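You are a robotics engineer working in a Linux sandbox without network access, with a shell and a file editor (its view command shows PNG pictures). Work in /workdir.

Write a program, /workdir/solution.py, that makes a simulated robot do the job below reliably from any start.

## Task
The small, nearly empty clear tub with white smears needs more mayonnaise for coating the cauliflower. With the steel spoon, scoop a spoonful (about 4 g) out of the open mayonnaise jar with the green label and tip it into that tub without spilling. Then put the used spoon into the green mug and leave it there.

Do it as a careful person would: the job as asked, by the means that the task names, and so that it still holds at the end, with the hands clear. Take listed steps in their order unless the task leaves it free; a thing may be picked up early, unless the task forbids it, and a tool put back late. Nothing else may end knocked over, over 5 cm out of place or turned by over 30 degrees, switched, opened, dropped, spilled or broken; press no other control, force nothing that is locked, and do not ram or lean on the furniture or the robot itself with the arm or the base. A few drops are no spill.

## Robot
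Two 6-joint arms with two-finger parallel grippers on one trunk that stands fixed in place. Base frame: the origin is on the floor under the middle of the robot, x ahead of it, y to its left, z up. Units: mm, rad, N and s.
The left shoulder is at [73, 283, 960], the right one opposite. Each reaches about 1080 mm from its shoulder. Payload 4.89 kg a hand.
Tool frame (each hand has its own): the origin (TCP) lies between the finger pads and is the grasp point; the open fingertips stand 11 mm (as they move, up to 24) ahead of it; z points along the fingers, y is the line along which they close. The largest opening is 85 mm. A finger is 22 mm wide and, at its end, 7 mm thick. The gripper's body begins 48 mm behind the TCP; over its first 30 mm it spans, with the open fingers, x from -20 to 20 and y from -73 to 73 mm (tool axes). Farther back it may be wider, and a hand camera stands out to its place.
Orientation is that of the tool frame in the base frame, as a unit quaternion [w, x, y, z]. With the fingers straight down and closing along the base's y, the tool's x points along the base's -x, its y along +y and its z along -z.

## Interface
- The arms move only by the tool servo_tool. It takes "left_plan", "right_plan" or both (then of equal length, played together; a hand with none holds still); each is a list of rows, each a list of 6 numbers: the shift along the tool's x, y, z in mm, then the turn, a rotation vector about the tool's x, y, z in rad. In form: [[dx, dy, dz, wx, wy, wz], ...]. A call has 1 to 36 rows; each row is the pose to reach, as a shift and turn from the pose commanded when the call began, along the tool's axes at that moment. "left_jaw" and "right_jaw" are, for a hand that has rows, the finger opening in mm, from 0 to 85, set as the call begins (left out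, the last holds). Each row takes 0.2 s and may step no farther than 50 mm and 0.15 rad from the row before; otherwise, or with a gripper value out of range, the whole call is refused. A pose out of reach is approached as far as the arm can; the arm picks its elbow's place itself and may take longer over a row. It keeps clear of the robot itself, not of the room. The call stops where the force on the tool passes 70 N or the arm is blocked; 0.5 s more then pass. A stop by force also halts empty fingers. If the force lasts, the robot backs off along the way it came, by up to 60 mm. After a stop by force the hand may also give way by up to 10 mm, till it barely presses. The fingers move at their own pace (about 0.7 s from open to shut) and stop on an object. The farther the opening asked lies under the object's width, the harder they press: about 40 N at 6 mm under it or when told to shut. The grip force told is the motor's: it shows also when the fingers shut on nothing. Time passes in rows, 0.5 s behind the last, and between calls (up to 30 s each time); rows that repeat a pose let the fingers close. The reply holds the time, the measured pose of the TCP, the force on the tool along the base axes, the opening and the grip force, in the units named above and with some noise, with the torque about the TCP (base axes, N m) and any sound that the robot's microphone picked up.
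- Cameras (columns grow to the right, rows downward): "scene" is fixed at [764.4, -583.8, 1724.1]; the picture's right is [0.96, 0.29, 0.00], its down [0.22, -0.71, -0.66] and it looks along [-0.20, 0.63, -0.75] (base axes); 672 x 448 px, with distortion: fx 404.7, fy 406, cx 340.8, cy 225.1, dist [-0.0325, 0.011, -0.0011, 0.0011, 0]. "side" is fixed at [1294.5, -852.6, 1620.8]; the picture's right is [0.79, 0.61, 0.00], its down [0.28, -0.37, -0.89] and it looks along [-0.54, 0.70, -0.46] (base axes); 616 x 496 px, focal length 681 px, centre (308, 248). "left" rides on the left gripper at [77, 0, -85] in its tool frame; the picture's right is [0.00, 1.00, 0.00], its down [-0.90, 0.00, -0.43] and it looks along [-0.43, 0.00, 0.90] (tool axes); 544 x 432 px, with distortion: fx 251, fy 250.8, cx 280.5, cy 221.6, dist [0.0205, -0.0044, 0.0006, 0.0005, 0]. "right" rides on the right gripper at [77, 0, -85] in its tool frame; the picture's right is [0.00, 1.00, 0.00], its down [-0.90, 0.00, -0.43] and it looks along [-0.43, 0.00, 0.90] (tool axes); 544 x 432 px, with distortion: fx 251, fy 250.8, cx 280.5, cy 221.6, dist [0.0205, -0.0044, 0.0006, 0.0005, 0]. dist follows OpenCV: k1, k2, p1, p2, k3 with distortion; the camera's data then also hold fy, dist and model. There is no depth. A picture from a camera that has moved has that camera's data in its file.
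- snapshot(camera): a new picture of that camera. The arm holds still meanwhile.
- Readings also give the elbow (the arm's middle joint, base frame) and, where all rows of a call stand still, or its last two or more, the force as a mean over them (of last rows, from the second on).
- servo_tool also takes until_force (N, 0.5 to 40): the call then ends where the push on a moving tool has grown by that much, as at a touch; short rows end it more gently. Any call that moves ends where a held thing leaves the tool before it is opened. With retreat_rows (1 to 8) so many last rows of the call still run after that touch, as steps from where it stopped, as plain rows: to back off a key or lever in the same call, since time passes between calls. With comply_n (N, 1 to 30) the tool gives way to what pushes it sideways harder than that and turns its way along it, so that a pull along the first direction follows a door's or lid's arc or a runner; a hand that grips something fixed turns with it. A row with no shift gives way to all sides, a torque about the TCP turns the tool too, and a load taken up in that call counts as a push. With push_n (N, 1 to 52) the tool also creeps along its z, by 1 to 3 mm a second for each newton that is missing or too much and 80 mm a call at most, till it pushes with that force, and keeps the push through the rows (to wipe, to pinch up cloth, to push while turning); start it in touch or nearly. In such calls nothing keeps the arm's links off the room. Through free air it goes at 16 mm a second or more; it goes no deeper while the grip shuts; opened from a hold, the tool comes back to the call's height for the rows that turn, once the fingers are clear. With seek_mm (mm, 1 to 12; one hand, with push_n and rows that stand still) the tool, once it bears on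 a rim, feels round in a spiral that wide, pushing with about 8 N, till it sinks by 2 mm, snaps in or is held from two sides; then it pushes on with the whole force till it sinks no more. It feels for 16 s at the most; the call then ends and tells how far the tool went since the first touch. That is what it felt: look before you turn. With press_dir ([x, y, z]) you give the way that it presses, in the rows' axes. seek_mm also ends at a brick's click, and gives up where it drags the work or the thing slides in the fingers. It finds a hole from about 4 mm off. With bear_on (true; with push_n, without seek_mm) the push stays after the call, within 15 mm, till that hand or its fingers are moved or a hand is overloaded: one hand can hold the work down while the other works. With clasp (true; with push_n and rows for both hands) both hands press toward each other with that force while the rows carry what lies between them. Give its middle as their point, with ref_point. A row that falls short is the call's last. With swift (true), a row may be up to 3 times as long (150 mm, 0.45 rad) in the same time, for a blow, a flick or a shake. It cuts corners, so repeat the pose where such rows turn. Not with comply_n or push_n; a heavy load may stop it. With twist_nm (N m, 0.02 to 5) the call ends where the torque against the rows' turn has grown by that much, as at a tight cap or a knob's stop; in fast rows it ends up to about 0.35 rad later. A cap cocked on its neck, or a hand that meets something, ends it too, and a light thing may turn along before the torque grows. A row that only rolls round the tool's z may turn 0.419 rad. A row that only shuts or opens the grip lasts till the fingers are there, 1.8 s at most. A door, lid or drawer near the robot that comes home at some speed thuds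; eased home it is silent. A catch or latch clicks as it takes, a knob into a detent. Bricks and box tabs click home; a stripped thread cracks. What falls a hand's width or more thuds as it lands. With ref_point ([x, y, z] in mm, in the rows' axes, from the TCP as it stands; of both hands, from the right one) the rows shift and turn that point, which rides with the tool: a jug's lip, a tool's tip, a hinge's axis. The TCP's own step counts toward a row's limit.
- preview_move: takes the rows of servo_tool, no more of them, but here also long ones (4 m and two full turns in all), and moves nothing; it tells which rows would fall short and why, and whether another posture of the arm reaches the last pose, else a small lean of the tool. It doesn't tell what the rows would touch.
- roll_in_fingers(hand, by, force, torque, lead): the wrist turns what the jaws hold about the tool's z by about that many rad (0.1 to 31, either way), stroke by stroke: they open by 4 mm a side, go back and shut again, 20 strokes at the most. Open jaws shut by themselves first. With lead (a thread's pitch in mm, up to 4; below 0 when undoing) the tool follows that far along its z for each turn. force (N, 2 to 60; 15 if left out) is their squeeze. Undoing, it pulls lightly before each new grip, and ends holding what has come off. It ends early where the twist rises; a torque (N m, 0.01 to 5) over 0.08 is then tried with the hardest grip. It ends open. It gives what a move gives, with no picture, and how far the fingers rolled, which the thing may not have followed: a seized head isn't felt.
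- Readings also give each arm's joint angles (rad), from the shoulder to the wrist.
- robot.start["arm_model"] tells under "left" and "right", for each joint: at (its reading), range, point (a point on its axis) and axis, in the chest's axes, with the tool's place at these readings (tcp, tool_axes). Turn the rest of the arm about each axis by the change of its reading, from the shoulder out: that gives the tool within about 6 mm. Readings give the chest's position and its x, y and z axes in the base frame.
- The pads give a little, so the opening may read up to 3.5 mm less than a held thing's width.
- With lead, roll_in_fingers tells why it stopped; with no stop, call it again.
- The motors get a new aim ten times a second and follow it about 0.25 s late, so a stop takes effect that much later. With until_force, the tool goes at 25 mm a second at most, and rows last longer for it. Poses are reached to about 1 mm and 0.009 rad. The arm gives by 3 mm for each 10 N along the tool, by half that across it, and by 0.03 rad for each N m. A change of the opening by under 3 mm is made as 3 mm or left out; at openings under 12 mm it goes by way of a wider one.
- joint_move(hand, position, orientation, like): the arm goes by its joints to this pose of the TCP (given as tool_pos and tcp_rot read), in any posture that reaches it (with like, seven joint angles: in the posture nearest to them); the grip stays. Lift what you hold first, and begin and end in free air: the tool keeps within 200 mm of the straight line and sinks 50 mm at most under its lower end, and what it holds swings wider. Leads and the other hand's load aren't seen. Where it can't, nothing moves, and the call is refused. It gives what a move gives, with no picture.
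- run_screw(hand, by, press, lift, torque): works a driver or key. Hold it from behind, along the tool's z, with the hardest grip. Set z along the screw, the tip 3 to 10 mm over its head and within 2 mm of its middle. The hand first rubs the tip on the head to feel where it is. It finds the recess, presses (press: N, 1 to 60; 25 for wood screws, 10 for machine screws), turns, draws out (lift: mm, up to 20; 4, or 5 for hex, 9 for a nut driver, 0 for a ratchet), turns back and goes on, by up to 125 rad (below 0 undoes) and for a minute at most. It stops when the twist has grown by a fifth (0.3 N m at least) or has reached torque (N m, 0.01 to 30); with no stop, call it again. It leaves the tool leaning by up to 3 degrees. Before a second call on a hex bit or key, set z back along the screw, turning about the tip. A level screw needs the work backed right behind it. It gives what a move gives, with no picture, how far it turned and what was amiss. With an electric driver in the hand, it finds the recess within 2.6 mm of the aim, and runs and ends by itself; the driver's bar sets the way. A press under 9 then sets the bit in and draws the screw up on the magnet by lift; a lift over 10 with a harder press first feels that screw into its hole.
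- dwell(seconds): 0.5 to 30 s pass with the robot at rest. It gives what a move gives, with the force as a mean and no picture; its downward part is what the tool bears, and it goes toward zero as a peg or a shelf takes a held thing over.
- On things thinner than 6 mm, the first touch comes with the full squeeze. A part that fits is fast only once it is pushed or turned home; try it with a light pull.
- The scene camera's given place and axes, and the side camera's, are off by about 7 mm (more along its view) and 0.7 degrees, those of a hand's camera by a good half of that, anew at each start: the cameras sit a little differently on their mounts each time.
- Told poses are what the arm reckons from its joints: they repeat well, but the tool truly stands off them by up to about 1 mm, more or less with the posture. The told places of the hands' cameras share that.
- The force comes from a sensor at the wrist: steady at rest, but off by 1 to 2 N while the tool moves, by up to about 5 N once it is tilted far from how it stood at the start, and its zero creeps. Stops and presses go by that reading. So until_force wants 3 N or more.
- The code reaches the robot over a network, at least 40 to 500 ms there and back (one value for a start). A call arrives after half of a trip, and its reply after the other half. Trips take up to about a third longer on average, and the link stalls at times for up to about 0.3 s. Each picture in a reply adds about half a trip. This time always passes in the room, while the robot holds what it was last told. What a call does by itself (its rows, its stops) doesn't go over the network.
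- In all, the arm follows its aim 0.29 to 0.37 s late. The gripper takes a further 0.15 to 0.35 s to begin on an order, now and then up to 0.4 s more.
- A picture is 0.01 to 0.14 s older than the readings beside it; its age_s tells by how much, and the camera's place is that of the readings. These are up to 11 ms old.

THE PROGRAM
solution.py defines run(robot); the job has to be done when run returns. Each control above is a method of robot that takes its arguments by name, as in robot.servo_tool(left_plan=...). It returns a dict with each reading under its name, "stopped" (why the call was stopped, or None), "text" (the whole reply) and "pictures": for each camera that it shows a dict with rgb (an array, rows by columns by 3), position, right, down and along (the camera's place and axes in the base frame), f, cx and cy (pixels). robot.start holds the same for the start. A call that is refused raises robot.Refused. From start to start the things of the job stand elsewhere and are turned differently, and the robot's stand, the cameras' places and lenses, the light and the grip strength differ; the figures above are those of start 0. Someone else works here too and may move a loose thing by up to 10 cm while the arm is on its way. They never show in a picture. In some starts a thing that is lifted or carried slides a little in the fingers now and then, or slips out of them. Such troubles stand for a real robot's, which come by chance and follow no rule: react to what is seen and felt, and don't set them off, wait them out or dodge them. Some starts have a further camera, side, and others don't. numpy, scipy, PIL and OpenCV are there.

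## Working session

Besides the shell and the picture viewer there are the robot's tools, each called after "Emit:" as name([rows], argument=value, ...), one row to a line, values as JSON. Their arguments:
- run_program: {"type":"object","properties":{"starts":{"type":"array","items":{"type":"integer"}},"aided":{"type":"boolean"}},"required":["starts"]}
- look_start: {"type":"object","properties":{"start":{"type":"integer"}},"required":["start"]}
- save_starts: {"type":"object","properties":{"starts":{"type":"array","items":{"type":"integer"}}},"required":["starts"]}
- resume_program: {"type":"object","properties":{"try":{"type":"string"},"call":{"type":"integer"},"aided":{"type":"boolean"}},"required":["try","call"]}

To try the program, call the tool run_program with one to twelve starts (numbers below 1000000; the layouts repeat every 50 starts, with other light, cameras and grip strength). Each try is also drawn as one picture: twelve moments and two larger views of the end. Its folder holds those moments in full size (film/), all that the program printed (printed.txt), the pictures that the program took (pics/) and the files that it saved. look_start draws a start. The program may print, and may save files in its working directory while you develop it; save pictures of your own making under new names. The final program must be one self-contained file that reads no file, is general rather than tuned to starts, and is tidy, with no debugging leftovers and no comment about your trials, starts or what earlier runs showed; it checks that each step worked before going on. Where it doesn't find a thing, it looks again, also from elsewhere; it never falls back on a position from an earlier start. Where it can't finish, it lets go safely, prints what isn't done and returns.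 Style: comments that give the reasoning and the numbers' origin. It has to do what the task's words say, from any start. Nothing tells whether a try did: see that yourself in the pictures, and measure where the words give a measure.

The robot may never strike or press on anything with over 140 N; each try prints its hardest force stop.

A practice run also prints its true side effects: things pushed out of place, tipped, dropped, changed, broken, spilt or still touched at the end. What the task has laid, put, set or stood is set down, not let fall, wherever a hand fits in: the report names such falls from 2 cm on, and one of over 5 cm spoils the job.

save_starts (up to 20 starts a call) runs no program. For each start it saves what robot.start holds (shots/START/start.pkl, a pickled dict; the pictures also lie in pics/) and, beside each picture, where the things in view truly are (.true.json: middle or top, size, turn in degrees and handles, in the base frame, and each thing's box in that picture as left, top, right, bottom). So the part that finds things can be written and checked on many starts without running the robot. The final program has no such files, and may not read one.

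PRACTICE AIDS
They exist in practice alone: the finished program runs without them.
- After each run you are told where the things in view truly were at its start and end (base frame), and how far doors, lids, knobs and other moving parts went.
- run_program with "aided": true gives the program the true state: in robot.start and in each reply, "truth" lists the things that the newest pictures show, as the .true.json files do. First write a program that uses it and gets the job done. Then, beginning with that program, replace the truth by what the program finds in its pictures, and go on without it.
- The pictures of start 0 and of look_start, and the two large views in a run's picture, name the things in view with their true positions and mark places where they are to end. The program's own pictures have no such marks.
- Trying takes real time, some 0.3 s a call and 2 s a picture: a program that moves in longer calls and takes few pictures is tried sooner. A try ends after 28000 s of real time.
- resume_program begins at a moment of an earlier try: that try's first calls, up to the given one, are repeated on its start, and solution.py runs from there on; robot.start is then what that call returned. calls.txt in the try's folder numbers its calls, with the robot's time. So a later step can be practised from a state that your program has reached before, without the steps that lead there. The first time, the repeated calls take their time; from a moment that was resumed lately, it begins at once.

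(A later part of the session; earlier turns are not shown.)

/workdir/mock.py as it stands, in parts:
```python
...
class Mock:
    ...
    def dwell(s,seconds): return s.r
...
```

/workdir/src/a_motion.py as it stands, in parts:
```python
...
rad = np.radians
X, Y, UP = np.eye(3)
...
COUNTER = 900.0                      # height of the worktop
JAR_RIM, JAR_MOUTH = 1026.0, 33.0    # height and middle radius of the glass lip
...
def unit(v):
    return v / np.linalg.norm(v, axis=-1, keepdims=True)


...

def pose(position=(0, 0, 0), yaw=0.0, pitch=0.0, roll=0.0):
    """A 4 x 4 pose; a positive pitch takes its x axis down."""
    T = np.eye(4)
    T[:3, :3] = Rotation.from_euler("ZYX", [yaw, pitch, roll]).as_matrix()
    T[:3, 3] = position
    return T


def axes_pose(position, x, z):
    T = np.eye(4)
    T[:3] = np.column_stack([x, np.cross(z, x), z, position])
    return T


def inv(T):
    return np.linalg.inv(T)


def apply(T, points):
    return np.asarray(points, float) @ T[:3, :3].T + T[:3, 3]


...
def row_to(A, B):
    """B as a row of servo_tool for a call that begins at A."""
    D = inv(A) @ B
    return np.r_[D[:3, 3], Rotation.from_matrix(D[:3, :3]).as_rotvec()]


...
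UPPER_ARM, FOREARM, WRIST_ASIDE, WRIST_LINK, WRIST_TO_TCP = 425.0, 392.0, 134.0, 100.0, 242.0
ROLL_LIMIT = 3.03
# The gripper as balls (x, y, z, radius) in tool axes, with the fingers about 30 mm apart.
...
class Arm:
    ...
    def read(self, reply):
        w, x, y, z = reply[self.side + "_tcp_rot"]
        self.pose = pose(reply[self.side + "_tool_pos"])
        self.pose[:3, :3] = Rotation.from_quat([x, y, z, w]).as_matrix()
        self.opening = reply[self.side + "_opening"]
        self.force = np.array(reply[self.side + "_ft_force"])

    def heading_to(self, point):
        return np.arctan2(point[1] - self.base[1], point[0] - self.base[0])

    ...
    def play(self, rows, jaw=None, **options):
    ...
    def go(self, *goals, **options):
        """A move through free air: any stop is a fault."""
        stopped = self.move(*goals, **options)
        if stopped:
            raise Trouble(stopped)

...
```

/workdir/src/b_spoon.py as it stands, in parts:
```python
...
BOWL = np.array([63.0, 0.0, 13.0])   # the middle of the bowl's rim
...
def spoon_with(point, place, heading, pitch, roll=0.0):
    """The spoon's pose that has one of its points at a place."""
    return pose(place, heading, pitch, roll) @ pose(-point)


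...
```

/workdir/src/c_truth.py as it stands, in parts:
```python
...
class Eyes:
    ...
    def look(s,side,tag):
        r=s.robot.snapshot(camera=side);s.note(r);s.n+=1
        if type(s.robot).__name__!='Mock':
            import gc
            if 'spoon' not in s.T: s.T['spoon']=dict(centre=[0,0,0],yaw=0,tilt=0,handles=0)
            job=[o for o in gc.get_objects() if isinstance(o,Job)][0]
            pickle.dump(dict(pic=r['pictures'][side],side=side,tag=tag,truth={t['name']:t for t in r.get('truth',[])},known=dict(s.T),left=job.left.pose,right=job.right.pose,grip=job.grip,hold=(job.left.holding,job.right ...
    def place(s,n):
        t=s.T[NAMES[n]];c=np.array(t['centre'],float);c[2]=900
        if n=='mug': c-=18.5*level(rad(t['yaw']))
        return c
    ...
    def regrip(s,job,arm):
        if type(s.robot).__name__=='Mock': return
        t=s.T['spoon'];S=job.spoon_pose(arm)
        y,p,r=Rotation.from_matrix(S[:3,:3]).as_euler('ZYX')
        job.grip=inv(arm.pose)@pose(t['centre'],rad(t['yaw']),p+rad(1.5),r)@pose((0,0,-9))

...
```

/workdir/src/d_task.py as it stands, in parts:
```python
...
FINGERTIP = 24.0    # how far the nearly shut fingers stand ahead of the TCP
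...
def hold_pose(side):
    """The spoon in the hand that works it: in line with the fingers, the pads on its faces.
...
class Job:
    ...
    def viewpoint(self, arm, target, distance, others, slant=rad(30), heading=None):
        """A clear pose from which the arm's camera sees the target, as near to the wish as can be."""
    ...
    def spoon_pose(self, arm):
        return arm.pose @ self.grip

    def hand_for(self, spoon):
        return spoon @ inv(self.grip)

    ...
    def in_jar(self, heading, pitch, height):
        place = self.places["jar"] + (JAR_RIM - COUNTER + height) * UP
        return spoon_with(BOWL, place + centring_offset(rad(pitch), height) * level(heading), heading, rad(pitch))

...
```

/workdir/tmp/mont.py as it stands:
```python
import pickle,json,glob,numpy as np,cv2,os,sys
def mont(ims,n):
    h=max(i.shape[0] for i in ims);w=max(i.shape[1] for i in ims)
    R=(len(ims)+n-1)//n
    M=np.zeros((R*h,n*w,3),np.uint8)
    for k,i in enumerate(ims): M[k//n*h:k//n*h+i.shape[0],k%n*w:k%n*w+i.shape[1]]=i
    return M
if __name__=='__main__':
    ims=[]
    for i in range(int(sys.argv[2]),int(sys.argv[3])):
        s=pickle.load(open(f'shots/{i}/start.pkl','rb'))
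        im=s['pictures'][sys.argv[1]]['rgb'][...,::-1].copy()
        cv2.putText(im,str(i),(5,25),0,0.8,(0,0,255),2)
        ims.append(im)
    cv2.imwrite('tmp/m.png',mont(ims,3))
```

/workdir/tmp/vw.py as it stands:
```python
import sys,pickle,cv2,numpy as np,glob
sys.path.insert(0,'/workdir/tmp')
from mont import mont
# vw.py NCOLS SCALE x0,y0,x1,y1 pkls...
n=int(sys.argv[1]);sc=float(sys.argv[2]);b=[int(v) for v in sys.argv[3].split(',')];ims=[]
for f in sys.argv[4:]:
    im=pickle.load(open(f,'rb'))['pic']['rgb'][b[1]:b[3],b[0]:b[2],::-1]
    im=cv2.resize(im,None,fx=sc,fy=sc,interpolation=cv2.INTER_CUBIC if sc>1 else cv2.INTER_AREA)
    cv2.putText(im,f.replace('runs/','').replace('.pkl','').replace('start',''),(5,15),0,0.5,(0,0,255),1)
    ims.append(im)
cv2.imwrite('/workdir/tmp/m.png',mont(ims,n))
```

View /workdir/tmp/m.png

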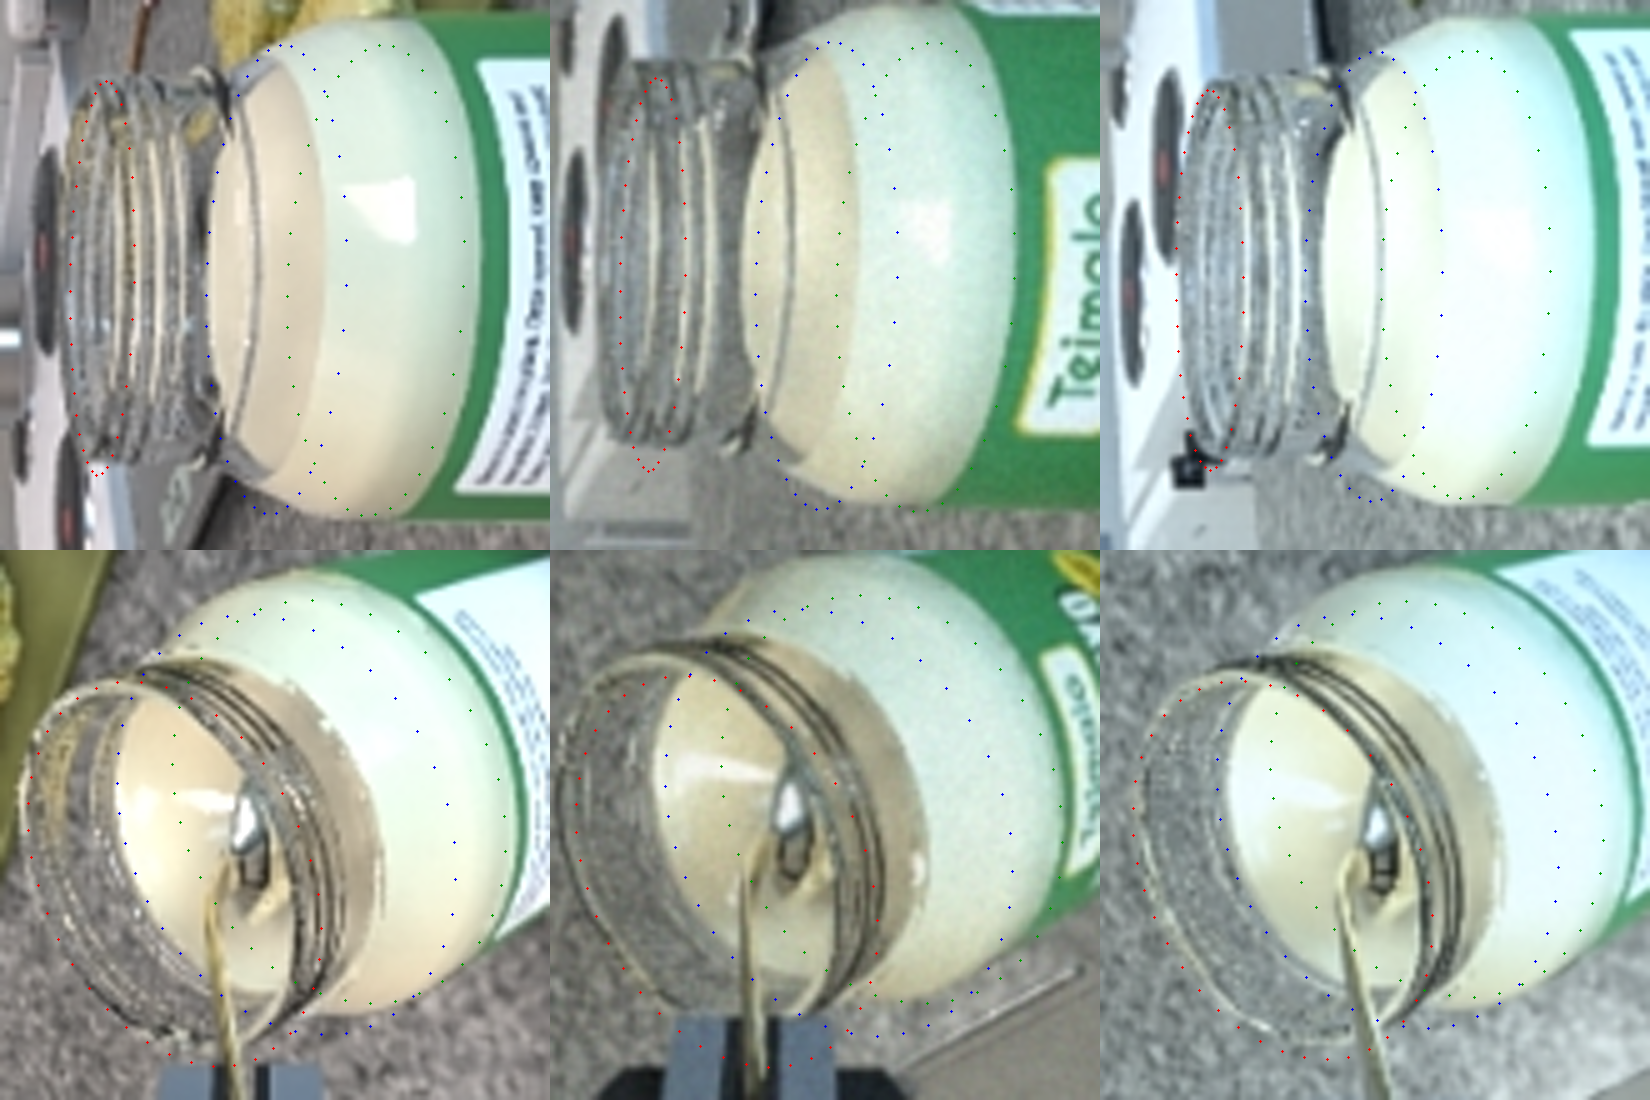

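```bash
cd /workdir && cat > x5.py <<'E'

def run(robot):
    job=Job(robot);L,R=job.left,job.right
    job.eyes.look('left','a')
    job.places['jar']=job.eyes.place('jar');job.edge=job.places['jar'][0]-120
    job.grip=hold_pose(-1);R.holding=True
    job.eyes.regrip(job,R)
    S=job.spoon_pose(R);h=np.arctan2(S[1,0],S[0,0]);pivot=apply(job.grip,BOWL)
    H=lambda p,z: job.hand_for(job.in_jar(h,p,z))
    show=job.hand_for(spoon_with((72,0,0),job.places['jar']+(JAR_RIM-COUNTER+12)*UP,h,rad(18)))
    near=job.viewpoint(L,apply(show@job.grip,(72,0,10)),150,[show],slant=rad(15),heading=L.heading_to(job.places['jar'])-rad(40))
    away=near@pose((0,0,-70))
    for k,(dz,n,back) in enumerate(VARS):
        L.go(away)
        R.go(H(56,25),step=20,pivot=pivot)
        st=[(56,z) for z in (12,-4,-20,-32+dz)]+[(56,-41+dz)]*n+[(p,z+dz) for p,z in ((54,-39),(52,-37),(50,-35),(48,-33),(46,-31),(44,-29),(42,-27),(40,-25),(38,-22),(36,-19))]+[(33,-14),(30,-8),(27,0),(24,8),(21,16)]
        R.play([row_to(R.pose,T).tolist() for T in [H(*s) for s in st]+[show]])
        L.go(near)
        job.eyes.look('left','load%02d_%d_%d'%(k,dz,n))
        if back and k<len(VARS)-1:
            L.go(away)
            R.go(H(58,20),H(80,5),step=15,pivot=pivot)
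            robot.dwell(seconds=4)
VARS=[(0,8,1),(0,2,1),(0,14,1),(0,8,1),(-3,8,1),(3,8,1),(-3,2,1),(3,14,1),(0,8,0),(0,8,1)]
E
cat src/a_motion.py src/b_spoon.py src/c_truth.py src/d_task.py x5.py > solution.py
```

```text
(no output)
```

Emit:
resume_program(try="runs/018_start11", call=55, aided=true)

```text
start 11: the program crashed; ended at 82 s after 1 calls; force stops 0; side effects: spoon is still touched; picture: runs/020_start11/film.png
truly, at the start (base frame, mm): spoon middle [752.0, 489.0, 909.0], turned 113.0 degrees; vegan mayonnaise jar middle [722.0, 227.0, 963.0], turned 77.0 degrees; mayonnaise tub middle [651.0, 48.0, 920.0], turned 1.0 degrees; mug middle [746.0, -295.0, 947.0], turned -94.0 degrees
truly, at the end (base frame, mm): spoon middle [684.0, 206.0, 1063.0], turned 29.0 degrees; vegan mayonnaise jar middle [722.0, 227.0, 963.0], turned 77.0 degrees; mayonnaise tub middle [651.0, 48.0, 920.0], turned 1.0 degrees; mug middle [746.0, -295.0, 947.0], turned -94.0 degrees; narrow cauliflower slice middle [900.0, 218.0, 915.0], turned -82.0 degrees; big cauliflower slice middle [897.0, 359.0, 915.0], turned 82.0 degrees; chopping board middle [947.0, 288.0, 903.0], turned -90.0 degrees; small cauliflower slice middle [997.0, 225.0, 915.0], turned -100.0 degrees; mayonnaise-coated cauliflower slice middle [935.0, 61.0, 908.0], turned -84.0 degrees; broad cauliflower slice middle [995.0, 362.0, 915.0], turned 96.0 degrees; kitchen scale tare button middle [884.0, 555.0, 919.0], slid to -0.0 (shut 0.0, open 2.0); lid middle [1140.0, 240.0, 908.0], turned -90.0 degrees; crumb tub middle [972.0, -125.0, 926.0], turned -73.0 degrees
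truly, parts that move: kitchen scale tare button slides from 0 (shut) to 2 (open) mm: -0 at the start, -0 to -0 on the way, -0 at the end
Traceback (most recent call last):
  File "solution.py", line 683, in run
    show=job.hand_for(spoon_with((72,0,0),job.places['jar']+(JAR_RIM-COUNTER+12)*UP,h,rad(18)))
                      ~~~~~~~~~~^^^^^^^^^^^^^^^^^^^^^^^^^^^^^^^^^^^^^^^^^^^^^^^^^^^^^^^^^^^^^^
  File "solution.py", line 249, in spoon_with
    return pose(place, heading, pitch, roll) @ pose(-point)
                                                    ^^^^^^
TypeError: bad operand type for unary -: 'tuple'
```

```bash
cd /workdir && python3 tmp/vw.py 5 2.0 190,130,370,280 runs/020*/v*_load*_left.pkl
```

```text
Traceback (most recent call last):
  File "/workdir/tmp/vw.py", line 7, in <module>
    im=pickle.load(open(f,'rb'))['pic']['rgb'][b[1]:b[3],b[0]:b[2],::-1]
                   ~~~~^^^^^^^^
FileNotFoundError: [Errno 2] No such file or directory: 'runs/020*/v*_load*_left.pkl'
```

View /workdir/tmp/m.png

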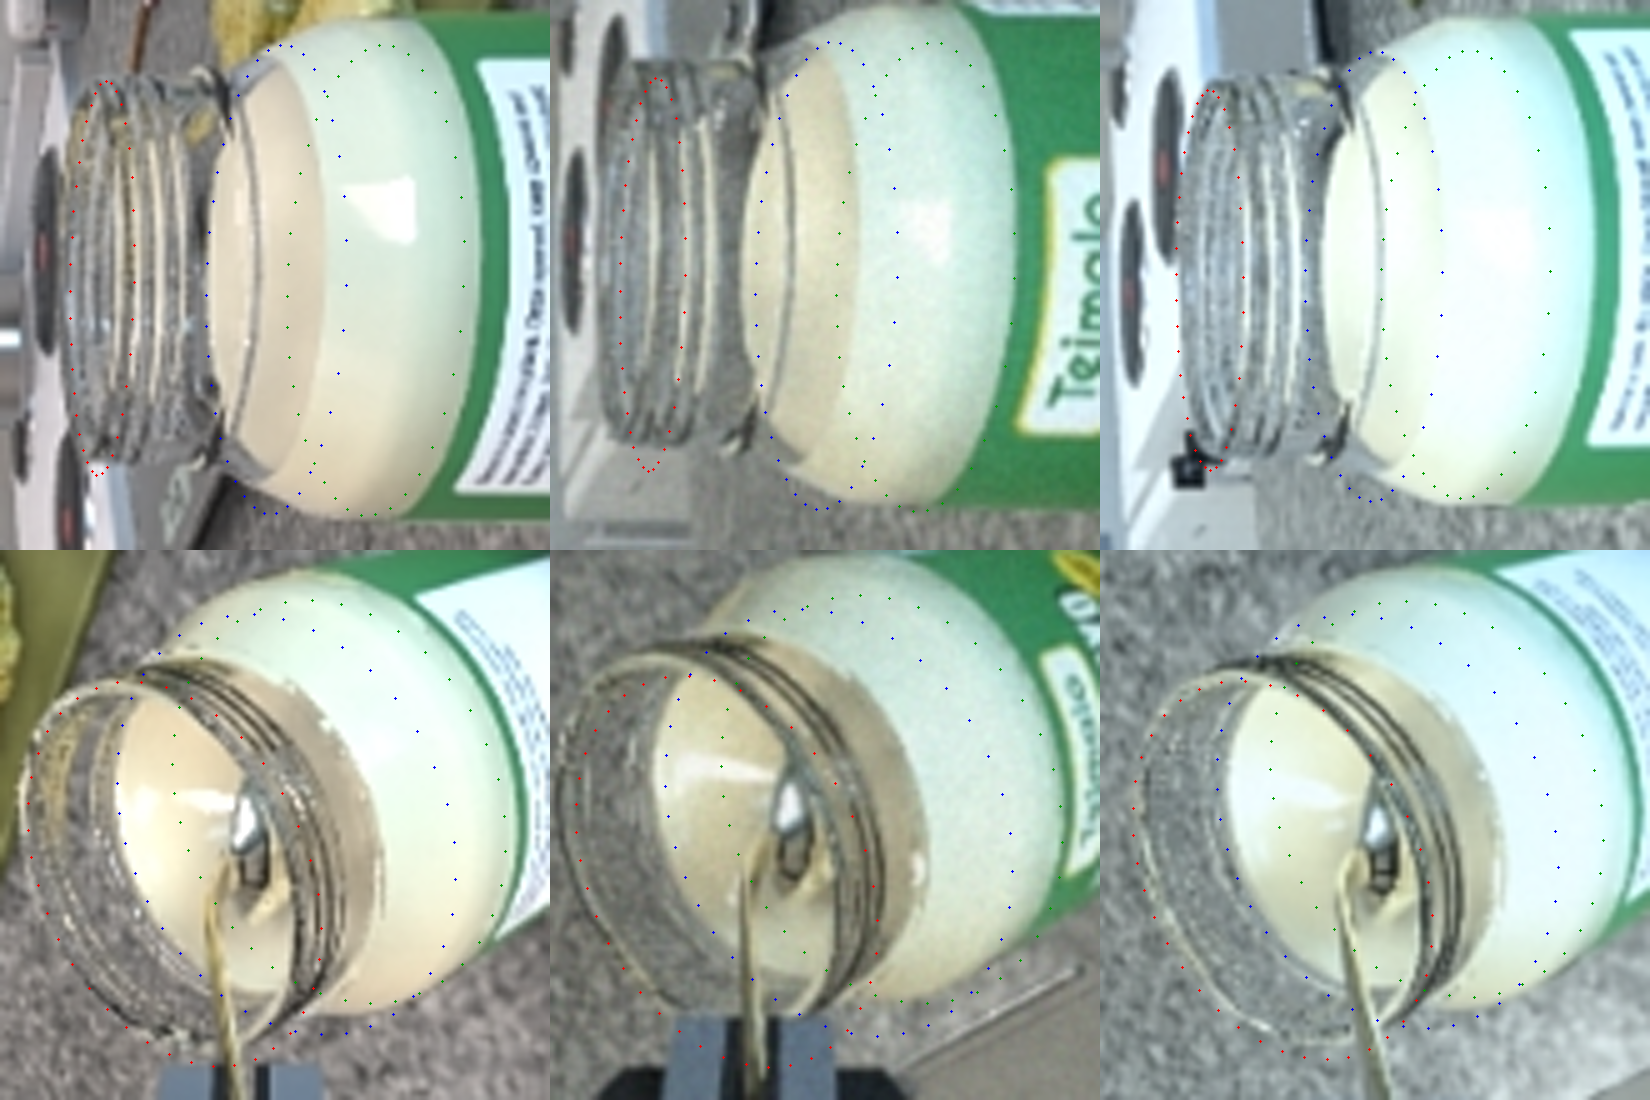

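```bash
cd /workdir && sed -i 's/@ pose(-point)/@ pose(np.negative(point))/' src/b_spoon.py && cat src/a_motion.py src/b_spoon.py src/c_truth.py src/d_task.py x5.py > solution.py
```

```text
(no output)
```

Emit:
resume_program(try="runs/018_start11", call=55, aided=true)

```text
start 11: the program ran to its end; ended at 256 s after 75 calls; force stops 0; side effects: spilled 4 ml or g; spoon is still touched; something was spilt; picture: runs/021_start11/film.png
truly, at the start (base frame, mm): spoon middle [752.0, 489.0, 909.0], turned 113.0 degrees; vegan mayonnaise jar middle [722.0, 227.0, 963.0], turned 77.0 degrees; mayonnaise tub middle [651.0, 48.0, 920.0], turned 1.0 degrees; mug middle [746.0, -295.0, 947.0], turned -94.0 degrees
truly, at the end (base frame, mm): spoon middle [666.0, 196.0, 1069.0], turned 28.0 degrees; vegan mayonnaise jar middle [722.0, 227.0, 963.0], turned 77.0 degrees; mayonnaise tub middle [651.0, 48.0, 920.0], turned 1.0 degrees; mug middle [746.0, -295.0, 947.0], turned -94.0 degrees; narrow cauliflower slice middle [900.0, 218.0, 915.0], turned -82.0 degrees; big cauliflower slice middle [897.0, 359.0, 915.0], turned 82.0 degrees; chopping board middle [947.0, 288.0, 903.0], turned -90.0 degrees; mayonnaise-coated cauliflower slice middle [935.0, 61.0, 908.0], turned -84.0 degrees; small cauliflower slice middle [997.0, 225.0, 915.0], turned -100.0 degrees; broad cauliflower slice middle [995.0, 362.0, 915.0], turned 96.0 degrees; kitchen scale tare button middle [884.0, 555.0, 919.0], slid to -0.0 (shut 0.0, open 2.0); lid middle [1140.0, 240.0, 908.0], turned -90.0 degrees; crumb tub middle [972.0, -125.0, 926.0], turned -73.0 degrees
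truly, parts that move: kitchen scale tare button slides from 0 (shut) to 2 (open) mm: -0 at the start, -0 to -0 on the way, -0 at the end
  right 86s [ 0.8  4.5 -0.2 -0.6] pitch 54 tilt 54 3.6 go
  right 248s [ 2.4  4.5  1.2 -1. ] pitch 54 tilt 53 3.6 go
```

```bash
cd /workdir && python3 tmp/vw.py 5 2.0 190,130,370,280 runs/021*/v*_load*_left.pkl
```

```text
(no output)
```

View /workdir/tmp/m.png

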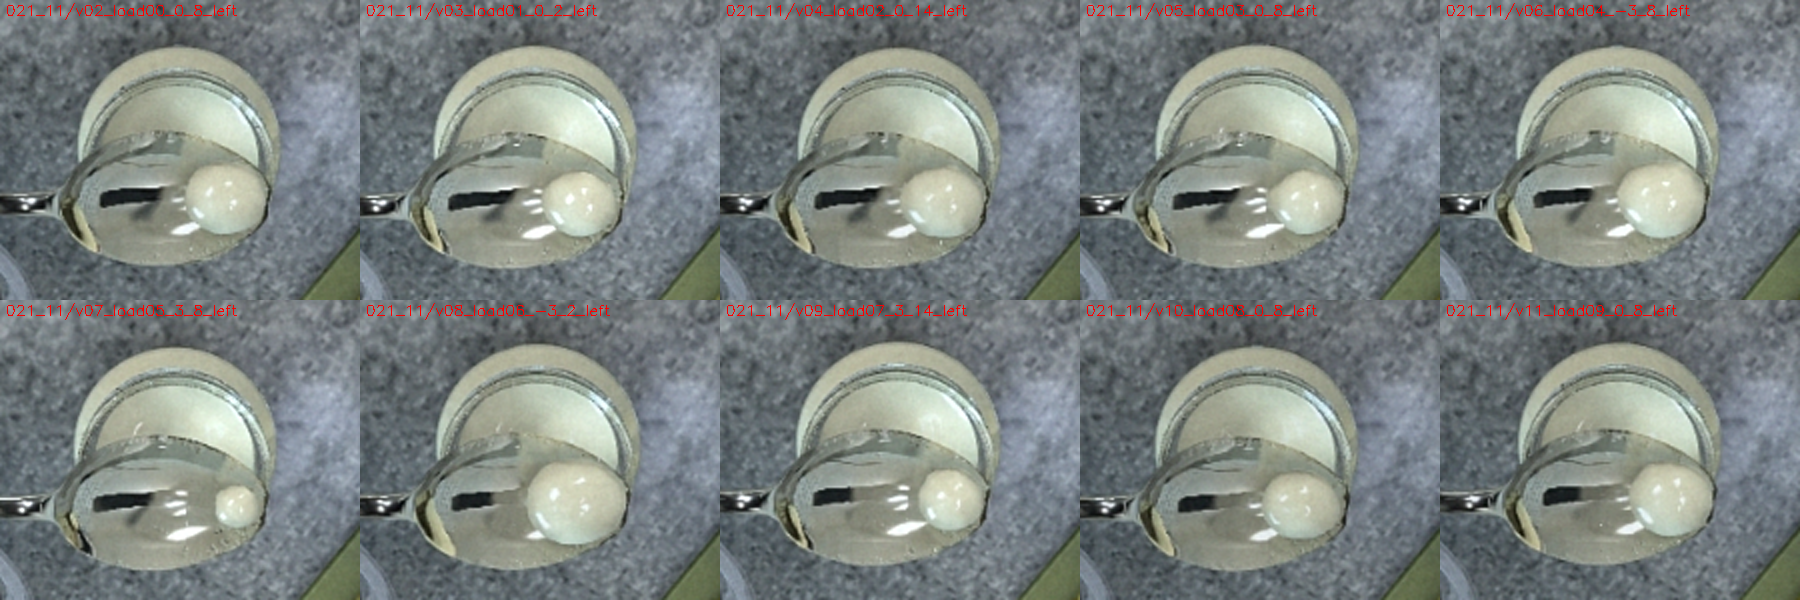

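```bash
cd /workdir && cat > src/c_view.py <<'E'


# --------------------------------------------------------------------------- pictures

def blur(image, sigma):
    return cv2.GaussianBlur(image, (0, 0), sigma)


def grid(x_range, y_range, step):
    """Points of the worktop's plane, x down the rows and y along them."""
    x, y = np.meshgrid(np.arange(*x_range, step), np.arange(*y_range, step), indexing="ij")
    return np.dstack([x, y, np.full(x.shape, COUNTER)])


class View:
    """A picture of a hand's camera, and the means to lay the room over it."""

    def __init__(self, picture, arm, mount):
        self.side, self.hand, self.opening = arm.side, arm.pose, arm.opening
        self.told = axes_pose(picture["position"], unit(np.array(picture["right"])), unit(np.array(picture["along"])))
        self.pose = self.told @ mount
        self.focal = np.array([picture["f"], picture.get("fy", picture["f"])])
        self.centre = np.array([picture["cx"], picture["cy"]])
        self.dist = picture.get("dist", np.zeros(5))
        # On a log scale an edge is as strong in shade as in light; 20 keeps the grain of black down.
        self.colour = np.log(np.asarray(picture["rgb"], np.float32) + 20)
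        self.grey = self.colour.mean(axis=2)

    def project(self, points):
        local = (points - self.pose[:3, 3]) @ self.pose[:3, :3]
        x, y = np.moveaxis(np.clip(local[..., :2] / np.maximum(local[..., 2:], 1), -2, 2), -1, 0)
        k1, k2, p1, p2, k3 = self.dist
        r = x * x + y * y
        gain = 1 + r * (k1 + r * (k2 + r * k3))
        return self.centre + self.focal * np.stack([x * gain + 2 * p1 * x * y + p2 * (r + 2 * x * x),
                                                    y * gain + 2 * p2 * x * y + p1 * (r + 2 * y * y)], axis=-1)

    def shows(self, points):
        """Which points lie in the picture and not behind the hand's own fingers or palm."""
        pixels = self.project(points)
        shown = ((pixels > 2) & (pixels < np.subtract(self.grey.shape[::-1], 3))).all(axis=-1)
        eye = apply(inv(self.hand), self.pose[:3, 3])
        ray = apply(inv(self.hand), points) - eye
        for side in (11, -11):   # the two sides of the fingers, which are 22 mm wide
            hit = eye + ray * ((side - eye[0]) / np.minimum(ray[..., :1], -1e-3))
            hidden = (hit[..., 2] < FINGERTIP + 2) & (np.abs(hit[..., 1]) > self.opening / 2 - 3)
            shown &= ~(hidden | (hit[..., 2] < -25))
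        return shown

    def sample(self, image, points):
        """An image of this view at a 2-D array of points."""
        return cv2.remap(image, self.project(points).astype(np.float32), None, cv2.INTER_LINEAR,
                         borderMode=cv2.BORDER_REPLICATE)

    def speckle(self, points):
        """The fine texture at a grid of points, zero where they don't show."""
        flat = self.sample(self.grey, points)
        return (blur(flat, 0.8) - blur(flat, 3)) * self.shows(points)


def calibrate(views, area):
    """How each camera truly sits on its hand, as a correction of its told pose.

    The granite's speckle is the target. Laid on the worktop's plane, a patch of it has to fall
    on the same place from every view; the corrections are those that bring that about.
    """
    half, search = 14, 9
    step = area[1, 0, 0] - area[0, 0, 0]
    flats = [view.speckle(area) for view in views]
    whole = [ndimage.minimum_filter(flat != 0, 2 * (half + search) + 1, mode="constant") for flat in flats]
    matches = []
    for a, b in itertools.combinations(range(len(views)), 2):
        found = []
        for i, j in np.argwhere((whole[a] & whole[b])[::half, ::half]) * half:
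            reach = half + search
            fit = cv2.matchTemplate(flats[b][i - reach:i + reach + 1, j - reach:j + reach + 1],
                                    flats[a][i - half:i + half + 1, j - half:j + half + 1], cv2.TM_CCOEFF_NORMED)
            _, best, _, (col, row) = cv2.minMaxLoc(fit)
            # Speckle gives one sharp peak; an edge gives a ridge.
            if best > 0.55 and 0 < min(row, col) and max(row, col) < 2 * search and (fit > best - 0.25).sum() < 14:
                peak = [k - search + (lo - hi) / (2 * (lo + hi - 2 * best)) for k, lo, hi in
                        ((row, fit[row - 1, col], fit[row + 1, col]), (col, fit[row, col - 1], fit[row, col + 1]))]
                found.append([area[i, j], area[i, j] + step * np.r_[peak, 0]])
        if found:
            found = np.array(found)
            matches.append([(views[k], apply(inv(views[k].pose), found[:, n])) for n, k in enumerate((a, b))])

    def mounts(v):
        # The unknowns count in the mounts' usual errors: 3 mm and 0.006 rad.
        return {side: pose(3 * w[:3], *0.006 * w[3:]) for side, w in (("left", v[:6]), ("right", v[6:]))}

    def on_worktop(view, rays, mount):
        camera = view.told @ mount[view.side]
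        rays = rays @ camera[:3, :3].T
        return camera[:2, 3] + rays[:, :2] * (COUNTER - camera[2, 3]) / rays[:, 2:]

    def misfit(v):
        mount = mounts(v)
        return np.concatenate([(on_worktop(*a, mount) - on_worktop(*b, mount)).ravel() for a, b in matches] + [v / 2])

    v = np.zeros(12)
    for scale in (3.0, 0.5):
        v = optimize.least_squares(misfit, v, loss="cauchy", f_scale=scale).x
    calibrate.debug = misfit(v)[:-12], v
    return mounts(v)


def bare_worktop(views, area):
    """For each point of a grid, how well the best two views agree that it is flat speckle (0 to 1)."""
    flats = [view.speckle(area) for view in views]
    # Limiting the contrast keeps one strong edge from passing for speckle.
    flats = [np.tanh(flat / 0.03) for flat in flats]
    powers = [blur(flat * flat, 3) + 0.08 for flat in flats]
    best = np.zeros(area.shape[:2], np.float32)
    for a, b in itertools.combinations(range(len(views)), 2):
        best = np.maximum(best, blur(flats[a] * flats[b], 3) / np.sqrt(powers[a] * powers[b]))
    return best
E
sed -i 's/^FINGERTIP = 24.0 .*$//' src/d_task.py && sed -i 's/^ROLL_LIMIT = 3.03/ROLL_LIMIT = 3.03\nFINGERTIP = 24.0    # how far the nearly shut fingers stand ahead of the TCP/' src/a_motion.py
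cat > dev.py <<'E'
import pickle,glob,sys,time,types,os
sys.path.insert(0,'/workdir/tmp')
from mont import mont
exec(''.join(open('/workdir/src/'+f).read() for f in ['a_motion.py','b_spoon.py','c_view.py']+(['c_fit.py'] if os.path.exists('/workdir/src/c_fit.py') else [])))
np.set_printoptions(precision=1,suppress=True,linewidth=200)
AREA=grid((460,1000),(-620,720),1.5)
def load(f,mounts=None):
    d=pickle.load(open(f,'rb'));side=d['side']
    op=d.get('opening',{'survey':85,'close':85,'pick130':28,'pick24':28,'lifted':7,'shown':7 if side=='left' else 40,'given':28 if side=='left' else 3}.get(d['tag'],85 if side=='left' else 3))
    v=View(d['pic'],types.SimpleNamespace(side=side,pose=d[side],opening=op),mounts[side] if mounts else np.eye(4));v.d=d;v.f=f;v.rgb=d['pic']['rgb'];return v
def views(run,pat,mounts=None): return [load(f,mounts) for f in sorted(glob.glob(run+'/v*_'+pat+'*.pkl'))]
def mounts_of(run):
    f=run+'/mounts.pk'
    if not os.path.exists(f):
        src=run
        if not glob.glob(run+'/v*survey*'): src=[r for r in sorted(glob.glob('runs/*_'+run.split('_')[-1])) if glob.glob(r+'/v*survey*')][-1]
        pickle.dump(calibrate(views(src,'survey'),AREA),open(f,'wb'))
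    return pickle.load(open(f,'rb'))
def distinct():
    R={}
    for r in sorted(glob.glob('runs/*')):
        if len(glob.glob(r+'/v*survey*'))>=10: R.setdefault(r.split('start')[1],r)
    return list(R.values())
def show(ims,n,f='tmp/m.png'): cv2.imwrite(f,mont([np.ascontiguousarray(i) for i in ims],n))
def g8(a,lo,hi): return cv2.cvtColor(np.clip((a-lo)/(hi-lo)*255,0,255).astype(np.uint8),cv2.COLOR_GRAY2BGR)
E
cat > t1.py <<'E'
from dev import *
ims=[]
for r in distinct():
    t=time.time();V=views(r,'survey');M=calibrate(V,AREA);res,v=calibrate.debug
    print(r,'%.1fs'%(time.time()-t),len(res)//2,'med %.2f p90 %.2f'%(np.median(abs(res)),np.percentile(abs(res),90)),v*np.tile([3,3,3,3.4,3.4,3.4],2))
    V=views(r,'survey',M)
    if len(ims)<8: ims.append(cv2.resize(g8(bare_worktop(V,AREA),0,1),None,fx=.9,fy=.9))
show(ims,2)
E
python3 t1.py
```

```text
runs/013_start1 2.3s 2270 med 0.18 p90 0.54 [-2.5 -1.7 -8.  -1.9 -4.9  1.5  3.2  2.5 -5.   0.3  0.5  0.7]
runs/013_start2 1.9s 2450 med 0.21 p90 0.57 [-2.3  0.6  7.4  2.  -2.1 -2.1 -0.2  0.5 -1.7  0.  -3.7 -1.8]
runs/013_start3 2.1s 2586 med 0.19 p90 0.51 [-1.4  1.4 10.4 -0.1  2.1 -1.6  4.4  3.5 -1.5 -2.1  2.  -2.3]
runs/013_start4 2.0s 2472 med 0.27 p90 0.91 [-1.5 -2.2 -9.1  2.  -2.6 -5.8  3.1 -0.3  3.2  1.5  2.   1.7]
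runs/013_start5 2.2s 2473 med 0.16 p90 0.46 [-2.3  4.3 -5.8  4.5 -2.8 -5.2  2.2 -0.5 10.  -1.5  4.1 -0.5]
runs/013_start6 2.1s 2727 med 0.13 p90 0.38 [-1.9 -2.8  4.7 -1.9  0.5  5.1  0.1  0.8 -2.  -1.7  0.5  1.5]
runs/013_start7 2.0s 2711 med 0.34 p90 1.27 [ 1.1 -0.6  1.4  0.6  1.5 -0.2  0.5  3.2  0.6  1.2 -0.3  0.6]
runs/013_start8 2.1s 2517 med 0.23 p90 0.68 [ 1.   3.2 -5.1  0.7 -1.3  1.2  3.5  4.7 -9.7  0.3 -2.2  0.5]
runs/016_start10 1.9s 2591 med 0.16 p90 0.45 [-1.1  0.5 -2.1  1.6 -1.5 -4.9 -0.6 -5.   5.2 -2.8  4.   1.3]
runs/016_start11 2.3s 2552 med 0.24 p90 1.09 [-0.6 -1.3  2.8 -6.   0.7 -2.3  2.2  1.8 -1.9  5.9  0.9  0.3]
runs/016_start9 2.1s 2358 med 0.15 p90 0.41 [ 1.6  1.5 -0.4  0.1  6.4 -2.   1.5  3.7 -5.1 -1.1  0.5 -1.4]
```

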